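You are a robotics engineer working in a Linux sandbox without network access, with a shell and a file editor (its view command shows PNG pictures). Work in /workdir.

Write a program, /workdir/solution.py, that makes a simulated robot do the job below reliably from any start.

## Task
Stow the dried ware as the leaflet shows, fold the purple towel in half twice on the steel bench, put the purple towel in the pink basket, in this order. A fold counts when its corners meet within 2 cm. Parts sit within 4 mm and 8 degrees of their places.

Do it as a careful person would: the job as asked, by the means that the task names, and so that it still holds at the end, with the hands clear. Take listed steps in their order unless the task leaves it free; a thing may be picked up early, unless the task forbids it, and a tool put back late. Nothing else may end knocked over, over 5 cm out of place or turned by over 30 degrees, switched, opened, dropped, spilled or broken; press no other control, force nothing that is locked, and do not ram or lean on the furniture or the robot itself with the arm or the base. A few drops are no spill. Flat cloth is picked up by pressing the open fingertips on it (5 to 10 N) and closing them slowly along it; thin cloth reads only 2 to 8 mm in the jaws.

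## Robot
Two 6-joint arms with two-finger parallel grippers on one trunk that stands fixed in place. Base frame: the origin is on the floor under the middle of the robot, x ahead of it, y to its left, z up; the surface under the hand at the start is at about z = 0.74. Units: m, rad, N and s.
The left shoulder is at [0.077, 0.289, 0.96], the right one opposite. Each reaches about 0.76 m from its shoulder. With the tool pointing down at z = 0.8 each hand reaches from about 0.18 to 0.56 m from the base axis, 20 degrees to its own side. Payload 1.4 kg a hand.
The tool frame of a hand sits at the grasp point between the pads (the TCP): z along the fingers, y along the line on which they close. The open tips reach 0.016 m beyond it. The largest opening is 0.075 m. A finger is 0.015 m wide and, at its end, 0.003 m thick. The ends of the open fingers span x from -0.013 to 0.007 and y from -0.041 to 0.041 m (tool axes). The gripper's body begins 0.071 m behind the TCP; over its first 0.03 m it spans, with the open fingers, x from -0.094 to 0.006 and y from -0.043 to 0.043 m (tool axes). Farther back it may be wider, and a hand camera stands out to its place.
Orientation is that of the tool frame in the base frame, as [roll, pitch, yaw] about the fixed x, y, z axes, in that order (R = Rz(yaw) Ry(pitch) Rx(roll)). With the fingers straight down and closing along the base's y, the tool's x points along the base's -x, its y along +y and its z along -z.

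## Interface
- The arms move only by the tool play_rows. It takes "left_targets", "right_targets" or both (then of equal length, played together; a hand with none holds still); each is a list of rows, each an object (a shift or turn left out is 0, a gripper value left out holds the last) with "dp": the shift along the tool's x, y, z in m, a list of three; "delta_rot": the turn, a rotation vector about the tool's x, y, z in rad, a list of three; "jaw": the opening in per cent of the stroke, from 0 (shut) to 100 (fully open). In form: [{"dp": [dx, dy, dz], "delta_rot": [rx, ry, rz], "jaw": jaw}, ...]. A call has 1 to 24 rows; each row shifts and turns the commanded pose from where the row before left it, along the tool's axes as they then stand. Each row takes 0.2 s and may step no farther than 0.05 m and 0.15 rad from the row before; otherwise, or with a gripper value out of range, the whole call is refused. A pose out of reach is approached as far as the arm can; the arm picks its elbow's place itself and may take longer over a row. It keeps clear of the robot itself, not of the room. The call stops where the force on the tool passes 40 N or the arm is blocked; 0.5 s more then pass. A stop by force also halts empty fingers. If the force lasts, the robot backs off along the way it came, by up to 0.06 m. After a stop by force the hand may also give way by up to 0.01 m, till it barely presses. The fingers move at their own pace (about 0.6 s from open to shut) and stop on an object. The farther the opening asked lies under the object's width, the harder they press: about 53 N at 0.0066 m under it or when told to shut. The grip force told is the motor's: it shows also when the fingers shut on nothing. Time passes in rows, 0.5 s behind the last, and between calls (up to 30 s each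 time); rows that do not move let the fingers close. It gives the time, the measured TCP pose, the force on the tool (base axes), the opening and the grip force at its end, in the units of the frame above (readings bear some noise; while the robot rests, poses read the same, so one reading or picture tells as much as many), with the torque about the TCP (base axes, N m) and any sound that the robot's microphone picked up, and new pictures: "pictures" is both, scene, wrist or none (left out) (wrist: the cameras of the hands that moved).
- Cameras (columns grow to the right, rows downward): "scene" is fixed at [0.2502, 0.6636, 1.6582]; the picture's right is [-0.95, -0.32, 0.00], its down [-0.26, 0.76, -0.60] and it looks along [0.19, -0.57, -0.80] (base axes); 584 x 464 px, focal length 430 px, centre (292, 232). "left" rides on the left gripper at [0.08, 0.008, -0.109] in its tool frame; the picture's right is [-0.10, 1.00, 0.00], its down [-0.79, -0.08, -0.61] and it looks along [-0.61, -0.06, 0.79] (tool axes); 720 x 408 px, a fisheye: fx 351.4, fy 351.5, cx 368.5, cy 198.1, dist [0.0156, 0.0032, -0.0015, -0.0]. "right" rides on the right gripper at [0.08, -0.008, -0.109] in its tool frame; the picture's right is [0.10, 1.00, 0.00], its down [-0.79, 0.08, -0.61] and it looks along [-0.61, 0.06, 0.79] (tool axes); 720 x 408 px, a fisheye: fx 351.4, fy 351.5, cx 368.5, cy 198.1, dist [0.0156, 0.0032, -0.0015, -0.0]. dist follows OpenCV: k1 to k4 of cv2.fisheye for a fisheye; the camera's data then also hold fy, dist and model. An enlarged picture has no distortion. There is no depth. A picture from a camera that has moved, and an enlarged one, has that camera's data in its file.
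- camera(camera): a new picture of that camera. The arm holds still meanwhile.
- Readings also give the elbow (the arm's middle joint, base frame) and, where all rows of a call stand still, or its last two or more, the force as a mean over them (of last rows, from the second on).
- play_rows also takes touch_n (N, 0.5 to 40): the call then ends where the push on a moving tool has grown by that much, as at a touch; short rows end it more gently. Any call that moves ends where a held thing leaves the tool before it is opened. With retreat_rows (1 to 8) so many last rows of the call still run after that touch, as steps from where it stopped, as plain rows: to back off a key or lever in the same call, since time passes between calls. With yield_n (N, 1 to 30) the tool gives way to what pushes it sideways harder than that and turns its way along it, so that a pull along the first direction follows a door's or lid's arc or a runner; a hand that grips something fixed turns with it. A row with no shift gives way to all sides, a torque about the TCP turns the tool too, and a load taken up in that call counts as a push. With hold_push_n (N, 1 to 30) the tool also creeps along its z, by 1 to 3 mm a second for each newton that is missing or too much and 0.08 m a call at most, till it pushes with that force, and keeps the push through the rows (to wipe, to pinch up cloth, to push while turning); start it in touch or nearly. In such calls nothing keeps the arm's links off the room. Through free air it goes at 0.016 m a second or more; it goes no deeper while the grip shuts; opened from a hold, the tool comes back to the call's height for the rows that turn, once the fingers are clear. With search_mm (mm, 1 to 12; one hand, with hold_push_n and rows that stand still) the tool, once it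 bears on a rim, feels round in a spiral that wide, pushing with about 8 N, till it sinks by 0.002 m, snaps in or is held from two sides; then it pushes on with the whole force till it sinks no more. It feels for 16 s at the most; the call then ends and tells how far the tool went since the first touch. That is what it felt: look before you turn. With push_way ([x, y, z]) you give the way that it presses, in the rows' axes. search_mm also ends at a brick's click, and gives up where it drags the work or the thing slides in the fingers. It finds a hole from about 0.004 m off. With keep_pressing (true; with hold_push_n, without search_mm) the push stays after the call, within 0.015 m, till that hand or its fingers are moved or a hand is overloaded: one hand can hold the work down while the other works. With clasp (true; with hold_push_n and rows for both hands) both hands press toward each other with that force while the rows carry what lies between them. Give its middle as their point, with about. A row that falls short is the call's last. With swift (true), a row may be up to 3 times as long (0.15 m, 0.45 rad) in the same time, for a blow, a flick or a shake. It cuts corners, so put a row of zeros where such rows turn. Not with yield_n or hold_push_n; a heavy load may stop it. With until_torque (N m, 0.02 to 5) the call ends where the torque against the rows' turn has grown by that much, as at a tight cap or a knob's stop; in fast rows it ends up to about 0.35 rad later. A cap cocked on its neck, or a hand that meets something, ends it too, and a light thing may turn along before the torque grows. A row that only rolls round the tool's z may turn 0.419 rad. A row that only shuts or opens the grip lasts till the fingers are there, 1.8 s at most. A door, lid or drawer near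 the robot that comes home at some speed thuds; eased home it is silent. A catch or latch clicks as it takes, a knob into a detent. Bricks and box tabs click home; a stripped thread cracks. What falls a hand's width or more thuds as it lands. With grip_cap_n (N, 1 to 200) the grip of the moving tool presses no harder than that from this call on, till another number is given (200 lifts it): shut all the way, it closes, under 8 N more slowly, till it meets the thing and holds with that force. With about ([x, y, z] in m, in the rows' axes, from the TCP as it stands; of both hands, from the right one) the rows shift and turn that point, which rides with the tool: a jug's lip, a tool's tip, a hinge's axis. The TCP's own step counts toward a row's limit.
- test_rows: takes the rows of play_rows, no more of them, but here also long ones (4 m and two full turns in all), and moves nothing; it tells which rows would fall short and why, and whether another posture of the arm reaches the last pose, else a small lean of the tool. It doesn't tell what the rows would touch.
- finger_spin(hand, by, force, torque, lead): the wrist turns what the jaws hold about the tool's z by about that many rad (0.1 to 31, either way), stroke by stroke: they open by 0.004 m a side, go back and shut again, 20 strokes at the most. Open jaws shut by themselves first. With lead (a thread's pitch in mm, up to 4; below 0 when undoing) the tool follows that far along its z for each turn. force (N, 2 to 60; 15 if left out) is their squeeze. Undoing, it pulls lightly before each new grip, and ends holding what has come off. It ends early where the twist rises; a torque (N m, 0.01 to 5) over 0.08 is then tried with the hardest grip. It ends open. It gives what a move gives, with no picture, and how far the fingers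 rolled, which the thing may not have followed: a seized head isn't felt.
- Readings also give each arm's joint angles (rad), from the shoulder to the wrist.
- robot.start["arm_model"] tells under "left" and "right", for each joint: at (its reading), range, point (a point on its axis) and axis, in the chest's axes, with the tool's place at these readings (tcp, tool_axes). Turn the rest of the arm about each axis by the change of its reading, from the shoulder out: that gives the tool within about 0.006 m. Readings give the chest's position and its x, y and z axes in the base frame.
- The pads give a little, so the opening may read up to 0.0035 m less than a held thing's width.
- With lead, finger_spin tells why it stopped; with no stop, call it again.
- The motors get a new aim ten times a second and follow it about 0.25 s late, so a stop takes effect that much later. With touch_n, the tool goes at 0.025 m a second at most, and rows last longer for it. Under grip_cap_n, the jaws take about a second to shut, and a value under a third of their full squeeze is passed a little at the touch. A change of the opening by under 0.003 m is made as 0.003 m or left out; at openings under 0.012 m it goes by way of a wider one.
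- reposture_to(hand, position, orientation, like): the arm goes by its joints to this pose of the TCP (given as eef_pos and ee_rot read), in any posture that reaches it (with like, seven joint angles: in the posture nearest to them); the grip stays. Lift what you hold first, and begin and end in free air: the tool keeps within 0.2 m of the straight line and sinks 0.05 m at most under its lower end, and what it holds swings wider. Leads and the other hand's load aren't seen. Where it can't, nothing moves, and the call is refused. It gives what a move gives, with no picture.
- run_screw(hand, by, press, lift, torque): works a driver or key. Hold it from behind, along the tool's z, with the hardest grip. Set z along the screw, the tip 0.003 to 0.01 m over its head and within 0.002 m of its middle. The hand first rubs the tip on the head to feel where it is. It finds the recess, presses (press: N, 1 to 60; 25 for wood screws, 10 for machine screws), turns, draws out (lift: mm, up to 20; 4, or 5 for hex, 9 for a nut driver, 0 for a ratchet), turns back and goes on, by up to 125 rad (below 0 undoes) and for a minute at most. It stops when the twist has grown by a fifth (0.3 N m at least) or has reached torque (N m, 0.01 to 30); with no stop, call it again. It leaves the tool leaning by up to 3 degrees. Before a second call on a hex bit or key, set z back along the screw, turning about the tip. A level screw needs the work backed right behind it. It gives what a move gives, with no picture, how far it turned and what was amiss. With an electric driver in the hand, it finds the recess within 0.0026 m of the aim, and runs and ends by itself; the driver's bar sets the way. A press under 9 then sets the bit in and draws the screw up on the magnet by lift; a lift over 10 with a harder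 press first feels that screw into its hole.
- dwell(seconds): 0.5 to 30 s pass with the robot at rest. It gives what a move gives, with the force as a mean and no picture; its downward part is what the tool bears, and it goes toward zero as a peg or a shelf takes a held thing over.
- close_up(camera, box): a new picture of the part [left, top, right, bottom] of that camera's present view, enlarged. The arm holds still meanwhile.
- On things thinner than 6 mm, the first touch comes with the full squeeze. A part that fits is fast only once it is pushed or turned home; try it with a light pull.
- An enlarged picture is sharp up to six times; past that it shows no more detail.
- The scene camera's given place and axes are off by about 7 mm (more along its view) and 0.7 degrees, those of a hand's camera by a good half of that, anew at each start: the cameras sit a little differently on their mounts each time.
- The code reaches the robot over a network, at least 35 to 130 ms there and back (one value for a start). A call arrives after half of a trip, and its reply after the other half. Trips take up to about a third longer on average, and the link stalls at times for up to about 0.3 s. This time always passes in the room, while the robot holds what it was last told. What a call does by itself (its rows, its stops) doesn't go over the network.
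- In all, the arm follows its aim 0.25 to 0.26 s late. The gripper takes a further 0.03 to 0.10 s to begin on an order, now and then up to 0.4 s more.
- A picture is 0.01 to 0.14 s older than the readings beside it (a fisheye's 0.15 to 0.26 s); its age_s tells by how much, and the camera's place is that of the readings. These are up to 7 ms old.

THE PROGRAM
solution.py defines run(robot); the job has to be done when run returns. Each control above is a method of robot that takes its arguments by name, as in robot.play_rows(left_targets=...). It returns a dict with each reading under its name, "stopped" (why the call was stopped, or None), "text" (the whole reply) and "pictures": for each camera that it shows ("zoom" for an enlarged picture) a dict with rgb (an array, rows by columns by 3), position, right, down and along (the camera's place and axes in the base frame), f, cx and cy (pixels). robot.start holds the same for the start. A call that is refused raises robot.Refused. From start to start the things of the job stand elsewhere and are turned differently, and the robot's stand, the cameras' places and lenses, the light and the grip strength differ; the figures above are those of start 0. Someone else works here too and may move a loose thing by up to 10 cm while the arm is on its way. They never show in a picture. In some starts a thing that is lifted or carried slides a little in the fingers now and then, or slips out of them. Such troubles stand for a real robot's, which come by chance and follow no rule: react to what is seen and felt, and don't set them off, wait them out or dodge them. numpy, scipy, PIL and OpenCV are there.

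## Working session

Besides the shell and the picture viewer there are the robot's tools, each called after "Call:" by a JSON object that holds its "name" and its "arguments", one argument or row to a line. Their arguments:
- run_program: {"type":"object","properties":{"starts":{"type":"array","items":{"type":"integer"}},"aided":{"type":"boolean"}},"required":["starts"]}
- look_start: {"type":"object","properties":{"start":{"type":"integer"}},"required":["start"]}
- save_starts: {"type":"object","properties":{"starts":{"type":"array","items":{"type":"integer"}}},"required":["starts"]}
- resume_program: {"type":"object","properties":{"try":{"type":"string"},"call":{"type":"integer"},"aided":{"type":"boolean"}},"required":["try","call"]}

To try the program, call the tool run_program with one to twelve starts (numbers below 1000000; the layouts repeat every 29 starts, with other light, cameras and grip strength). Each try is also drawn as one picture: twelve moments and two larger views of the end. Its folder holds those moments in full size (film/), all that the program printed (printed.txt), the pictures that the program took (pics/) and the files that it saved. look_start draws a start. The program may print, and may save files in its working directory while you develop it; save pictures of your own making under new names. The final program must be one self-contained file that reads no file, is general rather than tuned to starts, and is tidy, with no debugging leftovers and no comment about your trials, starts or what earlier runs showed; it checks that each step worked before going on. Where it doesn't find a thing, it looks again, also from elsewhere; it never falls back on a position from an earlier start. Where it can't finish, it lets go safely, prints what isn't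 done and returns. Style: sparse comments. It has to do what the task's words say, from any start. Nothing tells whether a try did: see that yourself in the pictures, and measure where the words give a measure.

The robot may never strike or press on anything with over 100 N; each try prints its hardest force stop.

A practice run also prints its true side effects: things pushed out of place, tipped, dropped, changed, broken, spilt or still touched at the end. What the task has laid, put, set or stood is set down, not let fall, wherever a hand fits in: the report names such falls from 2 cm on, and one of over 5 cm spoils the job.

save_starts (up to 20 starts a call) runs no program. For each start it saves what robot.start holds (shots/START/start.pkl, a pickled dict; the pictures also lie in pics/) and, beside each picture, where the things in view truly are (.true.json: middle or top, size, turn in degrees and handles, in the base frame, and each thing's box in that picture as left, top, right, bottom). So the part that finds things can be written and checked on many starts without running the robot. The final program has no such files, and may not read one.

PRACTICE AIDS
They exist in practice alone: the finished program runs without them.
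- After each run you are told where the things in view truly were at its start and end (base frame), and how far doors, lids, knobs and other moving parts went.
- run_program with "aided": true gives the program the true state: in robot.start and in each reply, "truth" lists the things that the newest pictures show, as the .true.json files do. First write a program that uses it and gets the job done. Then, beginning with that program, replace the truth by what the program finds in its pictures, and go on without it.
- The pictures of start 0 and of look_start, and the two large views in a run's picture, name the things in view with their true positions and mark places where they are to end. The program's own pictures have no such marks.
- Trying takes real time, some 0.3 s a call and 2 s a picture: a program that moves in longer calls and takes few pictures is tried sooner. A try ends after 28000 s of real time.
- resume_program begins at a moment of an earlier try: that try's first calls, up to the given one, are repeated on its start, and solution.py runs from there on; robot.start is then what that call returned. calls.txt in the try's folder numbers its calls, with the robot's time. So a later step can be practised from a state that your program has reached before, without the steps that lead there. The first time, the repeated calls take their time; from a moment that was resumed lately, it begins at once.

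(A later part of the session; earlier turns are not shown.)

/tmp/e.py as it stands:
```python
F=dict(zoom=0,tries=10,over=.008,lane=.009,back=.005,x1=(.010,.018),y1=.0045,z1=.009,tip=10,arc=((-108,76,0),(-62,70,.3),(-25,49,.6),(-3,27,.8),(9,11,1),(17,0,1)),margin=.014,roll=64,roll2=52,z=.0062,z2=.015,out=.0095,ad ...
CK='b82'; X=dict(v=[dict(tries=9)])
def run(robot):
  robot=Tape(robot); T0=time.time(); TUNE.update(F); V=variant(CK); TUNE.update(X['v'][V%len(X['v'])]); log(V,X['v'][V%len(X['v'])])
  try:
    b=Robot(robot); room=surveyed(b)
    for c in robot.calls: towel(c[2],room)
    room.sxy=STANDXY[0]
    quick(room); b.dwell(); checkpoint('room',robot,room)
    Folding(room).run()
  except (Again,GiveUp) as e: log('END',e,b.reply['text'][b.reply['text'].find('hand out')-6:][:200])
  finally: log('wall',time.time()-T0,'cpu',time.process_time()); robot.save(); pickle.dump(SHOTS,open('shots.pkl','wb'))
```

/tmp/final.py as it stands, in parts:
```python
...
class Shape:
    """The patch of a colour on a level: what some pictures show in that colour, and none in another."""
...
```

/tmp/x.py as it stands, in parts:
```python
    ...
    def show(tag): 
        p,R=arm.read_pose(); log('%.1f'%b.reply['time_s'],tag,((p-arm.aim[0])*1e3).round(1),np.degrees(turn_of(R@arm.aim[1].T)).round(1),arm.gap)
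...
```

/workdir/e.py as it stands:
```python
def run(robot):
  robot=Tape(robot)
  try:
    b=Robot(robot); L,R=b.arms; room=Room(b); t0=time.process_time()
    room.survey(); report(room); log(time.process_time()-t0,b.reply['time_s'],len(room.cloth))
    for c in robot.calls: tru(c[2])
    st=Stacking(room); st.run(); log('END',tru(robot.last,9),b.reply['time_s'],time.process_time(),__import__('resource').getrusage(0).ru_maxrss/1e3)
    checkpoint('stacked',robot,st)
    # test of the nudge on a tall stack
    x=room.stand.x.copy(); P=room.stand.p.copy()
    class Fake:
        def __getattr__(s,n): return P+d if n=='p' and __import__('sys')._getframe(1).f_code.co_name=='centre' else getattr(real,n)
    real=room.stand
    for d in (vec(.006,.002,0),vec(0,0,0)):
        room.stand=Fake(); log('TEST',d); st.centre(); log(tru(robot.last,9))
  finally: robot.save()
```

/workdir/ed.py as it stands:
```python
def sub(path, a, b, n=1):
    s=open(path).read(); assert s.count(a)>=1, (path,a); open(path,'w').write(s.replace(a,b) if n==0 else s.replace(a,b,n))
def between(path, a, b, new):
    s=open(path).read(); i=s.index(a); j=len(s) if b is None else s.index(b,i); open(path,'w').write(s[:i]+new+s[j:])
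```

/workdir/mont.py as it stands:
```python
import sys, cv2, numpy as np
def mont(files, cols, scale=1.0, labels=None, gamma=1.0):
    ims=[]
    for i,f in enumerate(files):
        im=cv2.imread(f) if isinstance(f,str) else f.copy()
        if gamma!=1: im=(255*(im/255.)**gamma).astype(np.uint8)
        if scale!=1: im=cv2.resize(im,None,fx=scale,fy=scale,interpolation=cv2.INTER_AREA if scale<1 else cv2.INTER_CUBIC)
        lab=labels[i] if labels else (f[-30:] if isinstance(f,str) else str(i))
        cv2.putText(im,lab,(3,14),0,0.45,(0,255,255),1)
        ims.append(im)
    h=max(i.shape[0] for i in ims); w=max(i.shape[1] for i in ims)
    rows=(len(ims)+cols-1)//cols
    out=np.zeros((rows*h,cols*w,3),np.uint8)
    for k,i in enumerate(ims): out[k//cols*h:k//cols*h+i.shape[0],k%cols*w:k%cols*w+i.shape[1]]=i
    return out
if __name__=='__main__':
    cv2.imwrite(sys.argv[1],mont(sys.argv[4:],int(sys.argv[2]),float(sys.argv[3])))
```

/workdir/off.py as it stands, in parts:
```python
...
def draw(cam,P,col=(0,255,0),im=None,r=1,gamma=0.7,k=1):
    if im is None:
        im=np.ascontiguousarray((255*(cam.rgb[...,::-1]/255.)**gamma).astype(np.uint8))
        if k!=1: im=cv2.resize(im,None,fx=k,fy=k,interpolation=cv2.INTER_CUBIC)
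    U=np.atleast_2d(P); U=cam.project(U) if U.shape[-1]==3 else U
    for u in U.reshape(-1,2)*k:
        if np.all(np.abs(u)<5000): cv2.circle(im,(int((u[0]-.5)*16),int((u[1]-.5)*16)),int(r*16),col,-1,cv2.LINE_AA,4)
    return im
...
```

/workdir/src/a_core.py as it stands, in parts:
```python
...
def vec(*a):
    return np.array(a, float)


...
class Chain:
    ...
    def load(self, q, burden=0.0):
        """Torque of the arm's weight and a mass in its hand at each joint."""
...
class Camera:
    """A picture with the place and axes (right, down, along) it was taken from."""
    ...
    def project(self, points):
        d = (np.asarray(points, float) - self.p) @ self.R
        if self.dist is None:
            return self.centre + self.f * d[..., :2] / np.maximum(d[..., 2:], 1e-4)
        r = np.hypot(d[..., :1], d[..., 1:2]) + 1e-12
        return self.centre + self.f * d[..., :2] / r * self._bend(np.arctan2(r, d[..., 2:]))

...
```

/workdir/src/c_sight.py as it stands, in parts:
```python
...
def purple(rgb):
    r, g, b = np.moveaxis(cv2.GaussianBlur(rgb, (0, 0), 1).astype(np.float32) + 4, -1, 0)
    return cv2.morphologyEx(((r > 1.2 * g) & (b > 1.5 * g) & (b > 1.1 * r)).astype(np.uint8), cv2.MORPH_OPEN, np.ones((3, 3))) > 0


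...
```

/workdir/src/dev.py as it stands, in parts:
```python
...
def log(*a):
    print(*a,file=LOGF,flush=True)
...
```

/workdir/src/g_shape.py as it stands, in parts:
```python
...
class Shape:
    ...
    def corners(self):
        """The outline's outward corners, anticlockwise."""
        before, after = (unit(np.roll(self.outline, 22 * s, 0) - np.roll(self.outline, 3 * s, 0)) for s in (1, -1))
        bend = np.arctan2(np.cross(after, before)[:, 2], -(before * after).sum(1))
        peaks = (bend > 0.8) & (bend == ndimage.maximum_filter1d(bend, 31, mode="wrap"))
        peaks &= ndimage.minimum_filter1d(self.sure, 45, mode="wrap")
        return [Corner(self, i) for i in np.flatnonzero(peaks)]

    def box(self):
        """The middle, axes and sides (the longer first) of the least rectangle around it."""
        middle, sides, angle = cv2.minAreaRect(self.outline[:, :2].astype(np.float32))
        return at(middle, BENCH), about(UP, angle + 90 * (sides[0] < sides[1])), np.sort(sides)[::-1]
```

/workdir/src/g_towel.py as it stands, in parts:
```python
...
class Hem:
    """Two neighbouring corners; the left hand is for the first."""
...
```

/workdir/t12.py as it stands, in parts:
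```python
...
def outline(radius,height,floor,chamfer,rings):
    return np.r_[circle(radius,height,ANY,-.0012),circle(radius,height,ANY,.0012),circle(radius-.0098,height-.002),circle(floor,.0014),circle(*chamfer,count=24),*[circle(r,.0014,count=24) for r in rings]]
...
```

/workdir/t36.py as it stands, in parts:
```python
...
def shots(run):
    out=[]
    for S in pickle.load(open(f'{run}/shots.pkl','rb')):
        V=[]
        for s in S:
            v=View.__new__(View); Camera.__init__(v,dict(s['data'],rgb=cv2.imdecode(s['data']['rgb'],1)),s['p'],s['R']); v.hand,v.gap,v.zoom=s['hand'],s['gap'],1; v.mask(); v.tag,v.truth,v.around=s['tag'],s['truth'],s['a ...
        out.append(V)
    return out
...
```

```bash
cd /workdir; cat > t47.py <<'G'
from off import *
ims=[]
for d in sys.argv[2:]:
    S=[s for s in pickle.load(open('runs/'+d+'/shots.pkl','rb')) if s[0]['tag']==sys.argv[1]][0]
    vs=[]
    for s in S:
        v=Camera(dict(s['data'],rgb=cv2.imdecode(s['data']['rgb'],1)),s['p'],s['R']); vs.append(v)
    sh=Shape(vs,s['around'])
    for v in vs[:2]:
        im=draw(v,sh.outline[::4]); m=purple(v.rgb); 
        cv2.drawContours(im,cv2.findContours(m.astype('uint8'),cv2.RETR_LIST,cv2.CHAIN_APPROX_NONE)[0],-1,(0,0,255),1); ims.append(im)
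cv2.imwrite('v/a.png',mont(ims,2,.8))
G
python3 t47.py see 083_start131 083_start140 083_start133; grep -n -A6 "^def purple" src/c_sight.py; head -5 runs/083_start130/log.txt | cut -c1-220; grep -n "" runs/083_start130/log.txt | sed -n 1,5p >/dev/null
```

```text
143:def purple(rgb):
144-    r, g, b = np.moveaxis(cv2.GaussianBlur(rgb, (0, 0), 1).astype(np.float32) + 4, -1, 0)
145-    return cv2.morphologyEx(((r > 1.2 * g) & (b > 1.5 * g) & (b > 1.1 * r)).astype(np.uint8), cv2.MORPH_OPEN, np.ones((3, 3))) > 0
146-
147-
148-def grid(*ranges):
149-    """All mixes of up to six ranges (half width, step) as rows of shift and turn."""
left off [ 0.03 -0.48  0.08 -1.96 -1.51  1.59] foot [-2.6  0.7  4.9] [-0.02 -0.56] mount [-4.7 -3.8  1.4] [ 0.01 -0.13 -0.02] sag [0.08 0.14 0.38]
right off [ 0.01 -0.39 -0.01  0.28  0.29 -0.25] foot [1.9 0.5 2.3] [-0.01 -0.7 ] mount [ 5.3 -2.2 -2.5] [ 0.16  0.17 -0.2 ] sag [0.08 0.14 0.45]
l:fbbbbbts r:f l:fbbbbbts r:f l:fbbbbts r:f l:fbbbbts r:f l:fbbts r:ft
[('bowl', 353, 206), ('bowl', 242, 308), ('bowl', 242, 105), ('bowl', 465, 307), ('bowl', 464, 104), ('tray', 353, 205), ('stand', 598, -62)]
   measure l 0.03 [-9.9  2.5] z 8.3 tilt 0.3  
```

View /workdir/v/a.png

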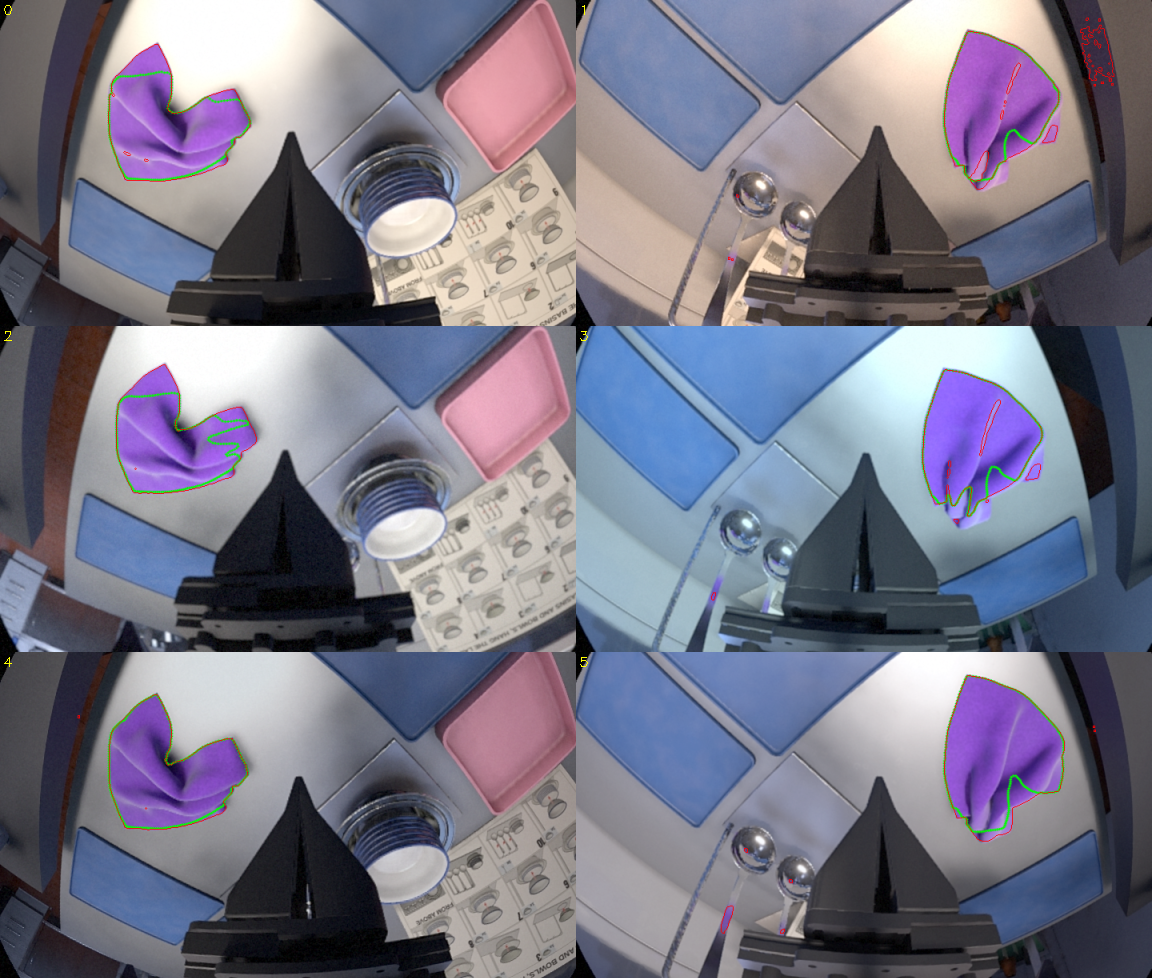

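```bash
cd /workdir; cat > t48.py <<'G'
from off import *
def shots(d,tag): return [s for s in pickle.load(open('runs/'+d+'/shots.pkl','rb')) if s[0]['tag']==tag]
def cam(s): return Camera(dict(s['data'],rgb=cv2.imdecode(s['data']['rgb'],1)),s['p'],s['R'])
if __name__=='__main__':
  ims=[]
  for d in ('083_start131','083_start140','083_start141'):
    s=shots(d,'see')[0][1]; v=cam(s); c=s['truth']; u=v.project(c[2]+vec(.008,-.008,0)).astype(int); w=v.project(c[2]+vec(-.01,.01,0)).astype(int)
    g=cv2.GaussianBlur(v.rgb,(0,0),1)
    print(d,g[u[1],u[0]],g[w[1],w[0]],[g[y,x].tolist() for x,y in v.project(c[[0,1,3]]*.9+.1*c.mean(0)).astype(int)])
    ims.append(cv2.resize(v.rgb[u[1]-90:u[1]+50,u[0]-130:u[0]+50,::-1],None,fx=2.5,fy=2.5))
  cv2.imwrite('v/a.png',mont(ims,3,1))
G
python3 t48.py
```

```text
083_start131 [151  94 158] [153 129 112] [[147, 63, 182], [76, 32, 113], [145, 62, 183]]
083_start140 [120  91 251] [123 153 167] [[110, 69, 250], [67, 42, 178], [119, 77, 255]]
083_start141 [144 120 247] [147 171 199] [[137, 81, 255], [88, 52, 222], [138, 86, 254]]
```

View /workdir/v/a.png

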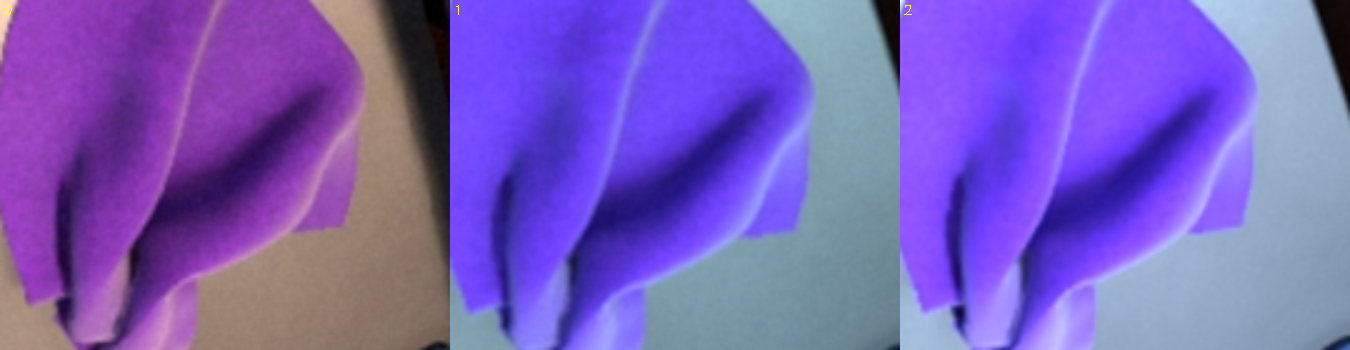

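```bash
cd /workdir; grep -n "purple\|pink" src/[a-h]*.py | cut -c1-140; python3 - <<'G'
from ed import *
between('src/c_sight.py','def purple','def grid','''def tints(rgb):
    """Red and blue against green, as logarithms, less the camera's cast, which the grey things show."""
    r, g, b = np.moveaxis(np.log(cv2.GaussianBlur(rgb, (0, 0), 1).astype(np.float32) + 4), -1, 0)
    red, blue = r - g, b - g
    grey = (g > 3.7) & (np.maximum(r, b) < 5.5) & (abs(red - blue) < 0.55) & (abs(red + blue) < 0.3)
    return [tint - np.median(np.r_[tint[grey], 0]) for tint in (red, blue)]


def purple(rgb):
    """Where the towel shows; seen at a slant, it has a pale sheen."""
    red, blue = tints(rgb)
    deep = ndimage.binary_opening((red > 0.18) & (blue > 0.42) & (blue > red + 0.1), np.ones((3, 3)))
    pale = ndimage.binary_closing((red > 0.03) & (red + blue > 0.28) & (blue > red - 0.12), np.ones((5, 5)))
    return ndimage.binary_dilation(deep, iterations=20, mask=ndimage.binary_erosion(pale, np.ones((5, 5)), border_value=1))


def pink(rgb):
    red, blue = tints(rgb)
    return ndimage.binary_opening((red > 0.28) & (red > blue + 0.1) & (blue > -0.04) & (rgb[..., 0] > 35), np.ones((3, 3)))


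''')
between('src/g_shape.py','def pink','def straight','')
G
cat > t49.py <<'G'
from t48 import *
def old(rgb):
    r, g, b = np.moveaxis(cv2.GaussianBlur(rgb, (0, 0), 1).astype(np.float32) + 4, -1, 0)
    return cv2.morphologyEx(((r > 1.2 * g) & (b > 1.5 * g) & (b > 1.1 * r)).astype(np.uint8), cv2.MORPH_OPEN, np.ones((3, 3))) > 0
def hem(sh):
    cs=[c for c in sh.corners() if c.doubt<1.5]
    return min((Hem(sh,a,b) for a in cs for b in cs if a is not b),key=lambda h:h.doubt,default=None)
ims=[]
for d in sorted(glob.glob('runs/08[23]_*')):
    d=d[5:]; SS=shots(d,'see')
    if not SS: continue
    out=d[4:]
    for S in SS[:1]:
        vs=[cam(s) for s in S]
        for col in (old,purple):
            sh=Shape(vs,S[0]['around'],col); h=hem(sh)
            out+=' | %.0f %s'%(sh.area*1e4,h and '%.1f '%h.doubt+str([((c.p-t)*1e3)[:2].round().astype(int).tolist() for c,t in zip(h.corners,S[0]['truth'][2:])]))
    D=[]
    for S in SS[1:]:
        vs=[cam(s) for s in S]; D.append(Shape(vs,S[0]['around'],purple).box()[2]-Shape(vs,S[0]['around'],old).box()[2])
    E=[]
    for S in shots(d,'edge'):
        vs=[cam(s) for s in S]; E.append(Shape(vs,S[0]['around'],purple,.756).outline[:,1].max()-Shape(vs,S[0]['around'],old,.756).outline[:,1].max())
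    print(out,D and (np.abs(D).max(0)*1e3).round(1),(np.array(E)*1e3).round(1))
G
time python3 t49.py
```

```text
src/c_sight.py:143:def purple(rgb):
src/d_room.py:244:        cloth = np.concatenate([v.on_level(np.argwhere(purple(v.rgb)[::4, ::4])[:, ::-1] * 4, BENCH + 0.01)[:, :2]
src/g_shape.py:7:def pink(rgb):
src/g_shape.py:42:    def __init__(self, views, around, colour=purple, z=BENCH + 0.003):
src/g_towel.py:413:                    shape = Shape(views, place, pink, BASKET_RIM)
start116 | 312 1.4 [[2, 1], [0, 4]] | 315 1.2 [[2, 1], [0, 4]] [0.4 0.7] [ 0.   0.   0.  -0.3]
start117 | 315 1.3 [[2, -2], [2, 2]] | 315 1.2 [[2, -2], [2, 1]] [0.9 1.5] [ 0.  -0.1 -0.2 -0.  -0.5  0. ]
start118 | 317 1.0 [[2, -1], [1, 2]] | 316 1.0 [[2, -1], [2, 2]] [1.2 1.4] [ 0.  0. -0.]
start119 | 314 1.1 [[1, 0], [0, 3]] | 316 1.1 [[1, 0], [0, 3]] [0.9 1.1] [ 0.  -0.   0.   0.8  0.4]
start120 | 316 1.1 [[2, -2], [2, 0]] | 315 1.1 [[2, -3], [2, 0]] [0.3 0.3] [ 0.  -0.   0.3  0.   0.   0.4  0. ]
start121 | 314 1.1 [[2, 0], [1, 2]] | 314 1.2 [[3, 0], [1, 3]] [0.7 0.2] [-0.  0. -0.]
start122 | 316 1.2 [[2, 0], [1, 3]] | 315 1.1 [[1, -1], [1, 3]] [0.9 0.8] [ 0. -0. -0.]
start124 | 316 1.1 [[2, -1], [1, 1]] | 316 1.1 [[2, -2], [2, 1]] [0.7 0.5] [0. 0. 0. 0.]
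start125 | 313 1.0 [[1, -1], [0, 2]] | 316 1.2 [[1, -1], [0, 2]] [0.4 0.8] [0.9 0.5 0.  0.  0. ]
start127 | 317 1.0 [[1, -3], [2, 0]] | 316 1.2 [[1, -4], [2, 0]] [1.4 0.7] [-0.3 -0.1  0.   0.   0.   0.   0. ]
start131 | 288 4.2 [[126, -4], [-77, 168]] | 314 1.1 [[1, -3], [1, 1]] [] []
start133 | 316 1.1 [[1, -1], [1, 2]] | 316 1.0 [[1, -1], [0, 2]] [0.6 0.7] [-0.  0. -0.  0.]
start134 | 316 1.1 [[1, 0], [1, 2]] | 316 1.1 [[1, 0], [0, 2]] [0.2 0.1] [ 0.1  0.7 -0. ]
start135 | 313 1.3 [[0, 1], [-1, 4]] | 314 1.1 [[0, 1], [-1, 4]] [0.1 0.1] [0.  0.8 0. ]
start136 | 316 0.8 [[1, 0], [0, 2]] | 316 1.0 [[1, -1], [0, 2]] [0.5 0.7] [0.6 0.  0.  0.1]
start137 | 316 1.2 [[1, -3], [2, 0]] | 316 1.2 [[1, -3], [2, 0]] [0.7 0.7] [-0.3  0.  -0.   0.  -0.3 -0.3]
start138 | 314 1.3 [[1, 0], [0, 2]] | 316 1.0 [[1, 0], [0, 2]] [0.1 0.7] [ 0. -0.  0.  0.]
start139 | 313 1.4 [[1, 3], [-2, 5]] | 315 1.0 [[1, 3], [-2, 5]] [0.6 0.1] [-0.  0.  0.  0.]
start140 | 266 5.2 [[-35, -75], [0, 5]] | 315 0.9 [[1, 0], [0, 4]] [] []
start141 | 275 None | 313 1.1 [[1, -3], [2, 1]] [] []
real	0m47.964s
user	0m45.524s
sys	0m4.299s
```

```bash
cd /workdir && ls && wc -l src/*.py && cat mk.sh t3.sh && cat e11.py
```

```text
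__pycache__
basin_cases.pkl
basin_views.pkl
cal1.py
cal2.py
cal3.py
cal4.py
cals.pkl
crop.py
e.py
e1.py
e10.py
e11.py
e2.py
e3.py
e4.py
e5.py
e5lib.py
e6.py
e6_R2.py
e7.py
e8.py
e9.py
ed.py
fin.py
final_083.py
kin.py
l2.sh
l3.sh
l4.sh
lad.py
ladle.npy
last.sh
m6.sh
mk.sh
mkroom.py
mont.py
off.py
old_g_towel.py
old_g_towel_066.py
old_g_towel_068.py
old_g_towel_074.py
old_g_towel_082.py
old_g_towel_R1.py
old_g_towel_arch.py
old_g_towel_arch2.py
old_g_towel_hook.py
pics
runs
shots
solution.py
src
start0
strip.py
t1.py
t10.py
t11.py
t11b.py
t12.py
t13.py
t14.py
t15.py
t16.py
t17.py
t18.py
t19.py
t2.py
t2.sh
t20.py
t21.py
t22.py
t23.py
t24.py
t25.py
t26.py
t27.py
t28.py
t29.py
t3.py
t3.sh
t30.py
t31.py
t32.py
t33.py
t34.py
t35.py
t36.py
t37.py
t38.py
t39.py
t4.py
t40.py
t41.py
t42.py
t43.py
t44.py
t45.py
t46.py
t47.py
t48.py
t49.py
t5.py
t6.py
t7.py
t8.py
t9.py
tl.sh
tune.py
v
v009_0.pkl
v009_1.pkl
v009_21.pkl
v009_3.pkl
var
   177 src/a_core.py
   199 src/b_arm.py
   443 src/c_sight.py
   246 src/d_room.py
   150 src/dev.py
   424 src/e_ware.py
   339 src/f_ladles.py
    74 src/g_shape.py
   483 src/g_towel.py
    36 src/h_main.py
    55 src/x0.py
  2626 total
#!/bin/bash
# dev build: core + dev helpers + e.py
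cat src/[a-h]_*.py src/dev.py ${1:-e.py} > solution.py; python3 -m py_compile solution.py
#!/bin/bash
n=${1:-$(ls runs | tail -1 | cut -c1-3)}
for d in runs/${n}_*; do echo "== ${d:5}"; grep -E "${2:-DONE|END|AGAIN|STOP|CYC (bef|aft)|FINAL|^wall}" $d/log.txt | grep -v "held thing\|as much as was" | sed -e 's/^ *//' -e 's/GAPS //' -e 's/REL //' -e 's/CYC //' | cut -c1-${3:-190}; done; date
real_run=run
def staged(cls,tag):
  class S(cls):
    def run(s):
      r=s.room.robot
      for c in r.calls: tru(c[2]); towel(c[2],s.room)
      s.room.sxy=STANDXY[0]
      if tag=='1': report(s.room)
      else: s.body.dwell(); checkpoint('room'+tag,r,s.room)
      try: super().run()
      except Exception as e: log('END',tag,repr(e),s.body.reply['time_s']); raise
      log('DONE'+tag,tru(r.last,9) if tag=='1' else htru(r.last),s.body.reply['time_s'],'wall %.0f'%(time.time()-T0))
  return S
T0=time.time()
STEPS=[(n,staged(c,str(i+1))) for i,(n,c) in enumerate(STEPS)]
def run(robot):
  robot=Tape(robot)
  try: real_run(robot)
  finally: log('wall %.0f cpu %.0f'%(time.time()-T0,time.process_time())); robot.save(); pickle.dump(SHOTS,open('shots.pkl','wb'))
```

```bash
cd /workdir && cat src/a_core.py src/b_arm.py
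```

```text
"""Stows the ware on its stand, folds the towel twice and puts it in the basket."""
from contextlib import suppress
from itertools import product

import cv2
import numpy as np
from scipy import ndimage
from scipy.spatial.transform import Rotation

BENCH = 0.74
TIP = 0.016
OPEN = 0.075
BOWLS, LADLES = 6, 3
UP = np.array([0.0, 0.0, 1.0])


class GiveUp(Exception):
    """A step cannot be finished."""


    """An attempt went wrong; it may work after a new look."""


def vec(*a):
    return np.array(a, float)


def at(p, z):
    return vec(p[0], p[1], z)


def unit(v):
    v = np.asarray(v, float)
    return v / (np.linalg.norm(v, axis=-1, keepdims=True) + 1e-12)


def dist(a, b):
    return float(np.hypot(a[0] - b[0], a[1] - b[1]))


def heading(deg):
    return vec(np.cos(np.radians(deg)), np.sin(np.radians(deg)), 0)


def bearing(v):
    return float(np.degrees(np.arctan2(v[1], v[0])))


def wrap(deg):
    return (deg + 180) % 360 - 180


def turn(v):
    return cv2.Rodrigues(np.asarray(v, float).reshape(3, 1))[0]


def turn_of(R):
    return Rotation.from_matrix(R).as_rotvec()


def about(axis, deg):
    return turn(unit(axis) * np.radians(deg))


def tool(az=0.0, tilt=0.0, roll=0.0):
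    """Tool axes: fingers leaning by tilt from straight down toward az, then rolled."""
    return about(UP, az) @ about((0, 1, 0), -tilt) @ about(UP, roll) @ np.diag([-1.0, 1.0, -1.0])


class Chain:
    """An arm's geometry; angles are the six real joints."""

    AXIS_AT = np.array([[0.06, 0, 0], [0.08, 0, 0], [0.08, 0, 0.264],
                        [0.325, 0, 0.324], [0.399, 0, 0.324], [0.434, 0, 0.324]])
    TCP_AT = vec(0.5653, 0, 0.28)
    TCP_AXES = np.array([[0, 0, 1.0], [0, 1, 0], [-1, 0, 0]])
    ZERO = vec(0, 0, np.pi / 2, 0, np.pi / 2, 0)
    MASSES = ((1.3, vec(0.08, 0, 0.13)), (0.9, vec(0.2, 0, 0.315)), (0.45, vec(0.38, 0, 0.35)),
              (0.4, vec(0.42, 0, 0.325)), (0.7, vec(0.49, 0, 0.31)))

    def __init__(self, side, start):
        self.sign = s = 1 if side == "left" else -1
        self.origin = np.round(start["chest position"], 3) + vec(0, 0.3 * s, 0)
        self.axes = np.array([[0, 0, -s], [0, 1, 0], [0, 1, 0], [0, 1, 0], [0, 0, s], [-s, 0, 0]], float)
        self.range = np.delete(np.array(start["arm_model"][side]["range"]), 2, axis=0)

    def frames(self, q):
        R, t, out = np.eye(3), self.origin, []
        for point, axis, angle in zip(self.AXIS_AT, self.axes, q - self.ZERO):
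            r = turn(axis * angle)
            t, R = t + R @ (point - r @ point), R @ r
            out.append((t, R))
        return out

    def pose(self, q):
        t, R = self.frames(q)[-1]
        return t + R @ self.TCP_AT, R @ self.TCP_AXES

    def load(self, q, burden=0.0):
        """Torque of the arm's weight and a mass in its hand at each joint."""
        frames, torque = self.frames(q), np.zeros(6)
        mass, moment = burden, burden * (frames[5][0] + frames[5][1] @ self.TCP_AT)
        for i in range(5, 0, -1):
            (t, R), (m, centre) = frames[i], self.MASSES[i - 1]
            mass, moment = mass + m, moment + m * (t + R @ centre)
            lever, axis = moment - mass * (t + R @ self.AXIS_AT[i]), R @ self.axes[i]
            torque[i] = 9.81 * (axis[1] * lever[0] - axis[0] * lever[1])
        return torque

    def solve(self, p, R):
        """Joint angles for a pose, and how far (rad) the elbow is from straight; below 0: out of reach."""
        w = p - 0.1663 * R[:, 2] - 0.044 * R[:, 0] - self.origin - self.AXIS_AT[0]
        az = np.arctan2(w[1], w[0])
        out, side = vec(np.cos(az), np.sin(az), 0), vec(-np.sin(az), np.cos(az), 0)
        z = R[:, 2]
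        yaw, pitch = np.arcsin(np.clip(z @ side, -1, 1)), np.arctan2(-z[2], z @ out)
        r, h = w @ out - 0.074 * np.cos(pitch) - 0.02, w[2] + 0.074 * np.sin(pitch)
        a, b, d = 0.264, 0.2522, np.hypot(r, h)
        shoulder = np.pi / 2 - np.arctan2(h, r) - np.arccos(np.clip((a * a + d * d - b * b) / (2 * a * d), -1, 1))
        elbow = np.pi + 0.2402 - np.arccos(np.clip((a * a + b * b - d * d) / (2 * a * b), -1, 1))
        x0 = -(out * np.sin(pitch) + UP * np.cos(pitch))
        roll = np.arctan2(R[:, 0] @ np.cross(z, x0), R[:, 0] @ x0)
        q = vec(-self.sign * az, shoulder, elbow, pitch - shoulder - elbow + np.pi / 2,
                np.pi / 2 + self.sign * yaw, -self.sign * roll)
        return q, 12 * (a + b - d)


class Camera:
    """A picture with the place and axes (right, down, along) it was taken from."""

    def __init__(self, data, p=None, R=None):
        self.data, self.rgb = data, data["rgb"]
        self.p = np.array(data["position"], float) if p is None else p
        if R is None:
            u, _, v = np.linalg.svd(np.c_[data["right"], data["down"], data["along"]])
            R = u @ v
        self.R = R
        self.f = vec(data["f"], data.get("fy", data["f"]))
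        self.centre = vec(data["cx"], data["cy"])
        self.dist = data.get("dist")
        self.size = vec(*self.rgb.shape[1::-1])
        self.room = np.ones(self.rgb.shape[:2], np.float32)

    def _bend(self, t):
        k, t2 = self.dist, t * t
        return t * (1 + t2 * (k[0] + t2 * (k[1] + t2 * (k[2] + t2 * k[3]))))

    def project(self, points):
        d = (np.asarray(points, float) - self.p) @ self.R
        if self.dist is None:
            return self.centre + self.f * d[..., :2] / np.maximum(d[..., 2:], 1e-4)
        r = np.hypot(d[..., :1], d[..., 1:2]) + 1e-12
        return self.centre + self.f * d[..., :2] / r * self._bend(np.arctan2(r, d[..., 2:]))

    def rays(self, pixels):
        m = (np.asarray(pixels, float) - self.centre) / self.f
        if self.dist is None:
            return unit(np.concatenate([m, np.ones_like(m[..., :1])], -1)) @ self.R.T
        t = r = np.hypot(m[..., :1], m[..., 1:]) + 1e-12
        for _ in range(6):
            t = t + r - self._bend(t)
        return np.concatenate([m / r * np.sin(t), np.cos(t)], -1) @ self.R.T

    def on_level(self, pixels, z):
        d = self.rays(pixels)
        return self.p + d * ((z - self.p[2]) / np.minimum(d[..., 2:], -1e-3))

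    def sees(self, pixels, margin=3):
        return np.all((pixels > margin) & (pixels < self.size - margin), axis=-1)


def sample(image, pixels):
    flat = np.asarray(pixels, np.float32).reshape(-1, 2)
    grid = np.r_[flat, np.zeros((-len(flat) % 512 or 512, 2), np.float32)].reshape(-1, 512, 2) - 0.5
    out = cv2.remap(image, grid[..., 0], grid[..., 1], cv2.INTER_LINEAR, borderMode=cv2.BORDER_REPLICATE)
    return out.reshape((-1,) + image.shape[2:])[:len(flat)].reshape(np.shape(pixels)[:-1] + image.shape[2:])


class Arm:
    """One arm. All poses given to it and read from it are true ones, by its calibration."""

    # Joint offsets, shift and lean of the foot, shift and turn of the camera on its mount, sag per N m.
    MEAN = np.radians(np.r_[0, -0.4, np.zeros(8), -0.7, np.zeros(6), 0.075, 0.14, 0.45])
    SPREAD = np.r_[[0.01, 0.017, 0.017, 0.05, 0.04, 0.06], [0.015] * 3, [0.005] * 2, [0.004] * 3, [0.005] * 3,
                   np.radians([0.03, 0.06, 0.2])]

    def __init__(self, robot, side):
        self.robot, self.side = robot, side
        self.chain = Chain(side, robot.start)
        self.sign = self.chain.sign
        self.foot = self.chain.origin + Chain.AXIS_AT[0]
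        self.x, self.mean, self.spread = self.MEAN.copy(), self.MEAN, self.SPREAD
        self.slack = np.zeros(6)
        self.burden = 0.0
        self.reply = robot.start
        self.aim = self.read_pose()
        cam = Camera(robot.start["pictures"][side])
        self.mount = self.aim[1].T @ (cam.p - self.aim[0]), self.aim[1].T @ cam.R

    def read_pose(self):
        return (np.array(self.reply[self.side + "_eef_pos"], float),
                Rotation.from_euler("xyz", self.reply[self.side + "_ee_rot"]).as_matrix())

    @property
    def q(self):
        return np.delete(np.array(self.reply[self.side + "_joint angles"], float), 2)

    @property
    def gap(self):
        return self.reply[self.side + "_finger_gap"]

    @property
    def pose(self):
        return self.true_pose(self.q)

    @property
    def p(self):
        return self.pose[0]

    @property
    def R(self):
        return self.pose[1]

    def bent(self, load, slack):
        return self.x[:6] + np.r_[0, self.x[17:20], 0, 0] * load + slack

    def lean(self):
        return turn(np.r_[self.x[9:11], 0])

    def placed(self, p, R):
        """From the chain's frame to the room."""
        lean = self.lean()
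        return self.foot + self.x[6:9] + (p - self.foot) @ lean.T, lean @ R

    def true_pose(self, q):
        return self.placed(*self.chain.pose(q + self.bent(self.chain.load(q, self.burden), self.slack)))

    def camera_in_hand(self):
        return self.mount[0] + self.x[11:14], turn(self.x[14:17]) @ self.mount[1]

    def solve(self, p, R):
        """Motor angles for a true pose, and the room (rad) left to the limits."""
        lean = self.lean()
        q, stretch = self.chain.solve(self.foot + (p - self.foot - self.x[6:9]) @ lean, lean.T @ R)
        q = q - self.bent(self.chain.load(q, self.burden), self.slack)
        return q, min((q - self.chain.range[:, 0]).min(), (self.chain.range[:, 1] - q).min(), stretch)

    def spare(self, p, R):
        return self.solve(p, R)[1]

    def goal(self):
        """The true pose that the present command stands for."""
        return self.true_pose(self.chain.solve(*self.aim)[0])

    def azimuth(self, p):
        return bearing(np.asarray(p, float)[:2] - self.foot[:2])

    def leaned(self, p, R, spare=0.03):
        """The pose, leaned outward no more than its reach needs."""
        axis = np.cross(heading(self.azimuth(p)), UP)
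        for lean in range(0, 50, 2):
            if self.spare(p, about(axis, lean) @ R) > spare:
                return p, about(axis, lean) @ R
        raise Again(f"the {self.side} hand cannot reach {np.round(p, 3)}")

    def midway(self, a, b):
        """The pose halfway between two, turned the way round that the wrist can go."""
        return (a[0] + b[0]) / 2, self.true_pose((self.solve(*a)[0] + self.solve(*b)[0]) / 2)[1]

    def row_to(self, aim, jaw=None):
        (p0, R0), (p1, R1) = self.aim, aim
        self.aim = aim
        row = {"dp": (R0.T @ (p1 - p0)).tolist(), "delta_rot": turn_of(R0.T @ R1).tolist()}
        if jaw is not None:
            row["jaw"] = float(np.clip(jaw / OPEN * 100, 0, 100))
        return row


def steps_between(a, b, step, angle):
    return max(1, int(np.ceil(max(np.linalg.norm(b[0] - a[0]) / step,
                                  np.linalg.norm(turn_of(a[1].T @ b[1])) / angle) - 1e-6)))


def blend(a, b, t):
    return a[0] + (b[0] - a[0]) * t, a[1] @ turn(turn_of(a[1].T @ b[1]) * t)


class Robot:
    """Both arms; plays paths of true poses."""

    def __init__(self, robot):
        self.robot = robot
        self.left, self.right = self.arms = Arm(robot, "left"), Arm(robot, "right")
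        self.reply = robot.start

    def take(self, reply):
        self.reply = self.left.reply = self.right.reply = reply
        return reply

    def play(self, rows, **options):
        """rows: {arm: list}. Tells whether it ended at a touch that was asked for; other stops raise Again."""
        count = len(next(iter(rows.values())))
        size = int(np.ceil(count / np.ceil(count / 24)))
        for i in range(0, count, size):
            try:
                reply = self.take(self.robot.play_rows(
                    **{arm.side + "_targets": r[i:i + size] for arm, r in rows.items()}, **options))
                stopped = reply["stopped"] or ("out of reach" if "hand out of reach" in reply["text"] else None)
            except self.robot.Refused as why:
                stopped = f"refused: {why}"
            if stopped:
                for arm in rows:
                    arm.aim = arm.read_pose()
                if "as much as was asked" in stopped:
                    return True
                raise Again(stopped)
        for arm in rows:
            if "hold_push_n" in options or np.linalg.norm(arm.read_pose()[0] - arm.aim[0]) > 0.02:
                arm.aim = arm.read_pose()
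        return False

    def aims(self, paths, step, angle):
        """Commands along paths {arm: [(p, R), ...]} of equal length; R None keeps the axes."""
        now, aims = {arm: arm.goal() for arm in paths}, []
        for legs in zip(*paths.values()):
            to = {arm: (np.asarray(p, float), now[arm][1] if R is None else R) for arm, (p, R) in zip(paths, legs)}
            stages = [to]
            if any(np.linalg.norm(turn_of(now[arm][1].T @ to[arm][1])) > 1.6 for arm in paths):
                stages = [{arm: arm.midway(now[arm], to[arm]) for arm in paths}, to]
            for to in stages:
                n = max(steps_between(now[arm], to[arm], step, angle) for arm in paths)
                aims += [{arm: arm.chain.pose(arm.solve(*arm.leaned(*blend(now[arm], to[arm], (i + 1) / n)))[0])
                          for arm in paths} for i in range(n)]
                now = to
        return aims

    def move(self, paths, step=0.035, angle=0.12, jaw=None, rest=0, **options):
        rows = {arm: [] for arm in paths}
        for aims in self.aims(paths, step, angle):
            n = max(steps_between(arm.aim, aim, 0.049, 0.147) for arm, aim in aims.items())
            for arm, aim in aims.items():
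                rows[arm] += [arm.row_to(blend(arm.aim, aim, 1 / (n - i)), jaw) for i in range(n)]
        for arm in paths:
            rows[arm] += [{}] * rest
        return self.play(rows, **options)

    def go(self, arm, p, R=None, **options):
        return self.move({arm: [(p, R)]}, **options)

    def shift(self, arm, by, **options):
        return self.go(arm, arm.goal()[0] + by, **options)

    def trim(self, arm, p, R, within=0.001, tries=3):
        """Corrects the command till the soft joints have brought the hand to a pose."""
        for _ in range(tries):
            (at_p, at_R), (aim_p, aim_R) = arm.pose, arm.goal()
            if np.linalg.norm(p - at_p) < within and np.linalg.norm(turn_of(R @ at_R.T)) < 0.02:
                break
            self.go(arm, aim_p + p - at_p, R @ at_R.T @ aim_R, step=0.01, rest=1)

    def grip(self, arms, gap, rows=1, by=0 * UP, **options):
        """Brings the jaws to a gap, in so many even rows, while the hands shift by a little."""
        return self.play({arm: [arm.row_to((arm.aim[0] + arm.aim[1] @ arm.R.T @ by / rows, arm.aim[1]), g)
                                for g in np.linspace(arm.gap, gap, rows + 1)[1:]] for arm in arms}, **options)

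    def anchor(self, arms):
        """Pressing shifts the robot's own command by an unknown amount; in free air, this sets it anew."""
        for arm in arms:
            with suppress(self.robot.Refused):
                self.take(self.robot.reposture_to(
                    hand=arm.side, position=arm.aim[0].tolist(), like=self.reply[arm.side + "_joint angles"],
                    orientation=Rotation.from_matrix(arm.aim[1]).as_euler("xyz").tolist()))

    def dwell(self, seconds=0.5):
        return self.take(self.robot.dwell(seconds=seconds))
```

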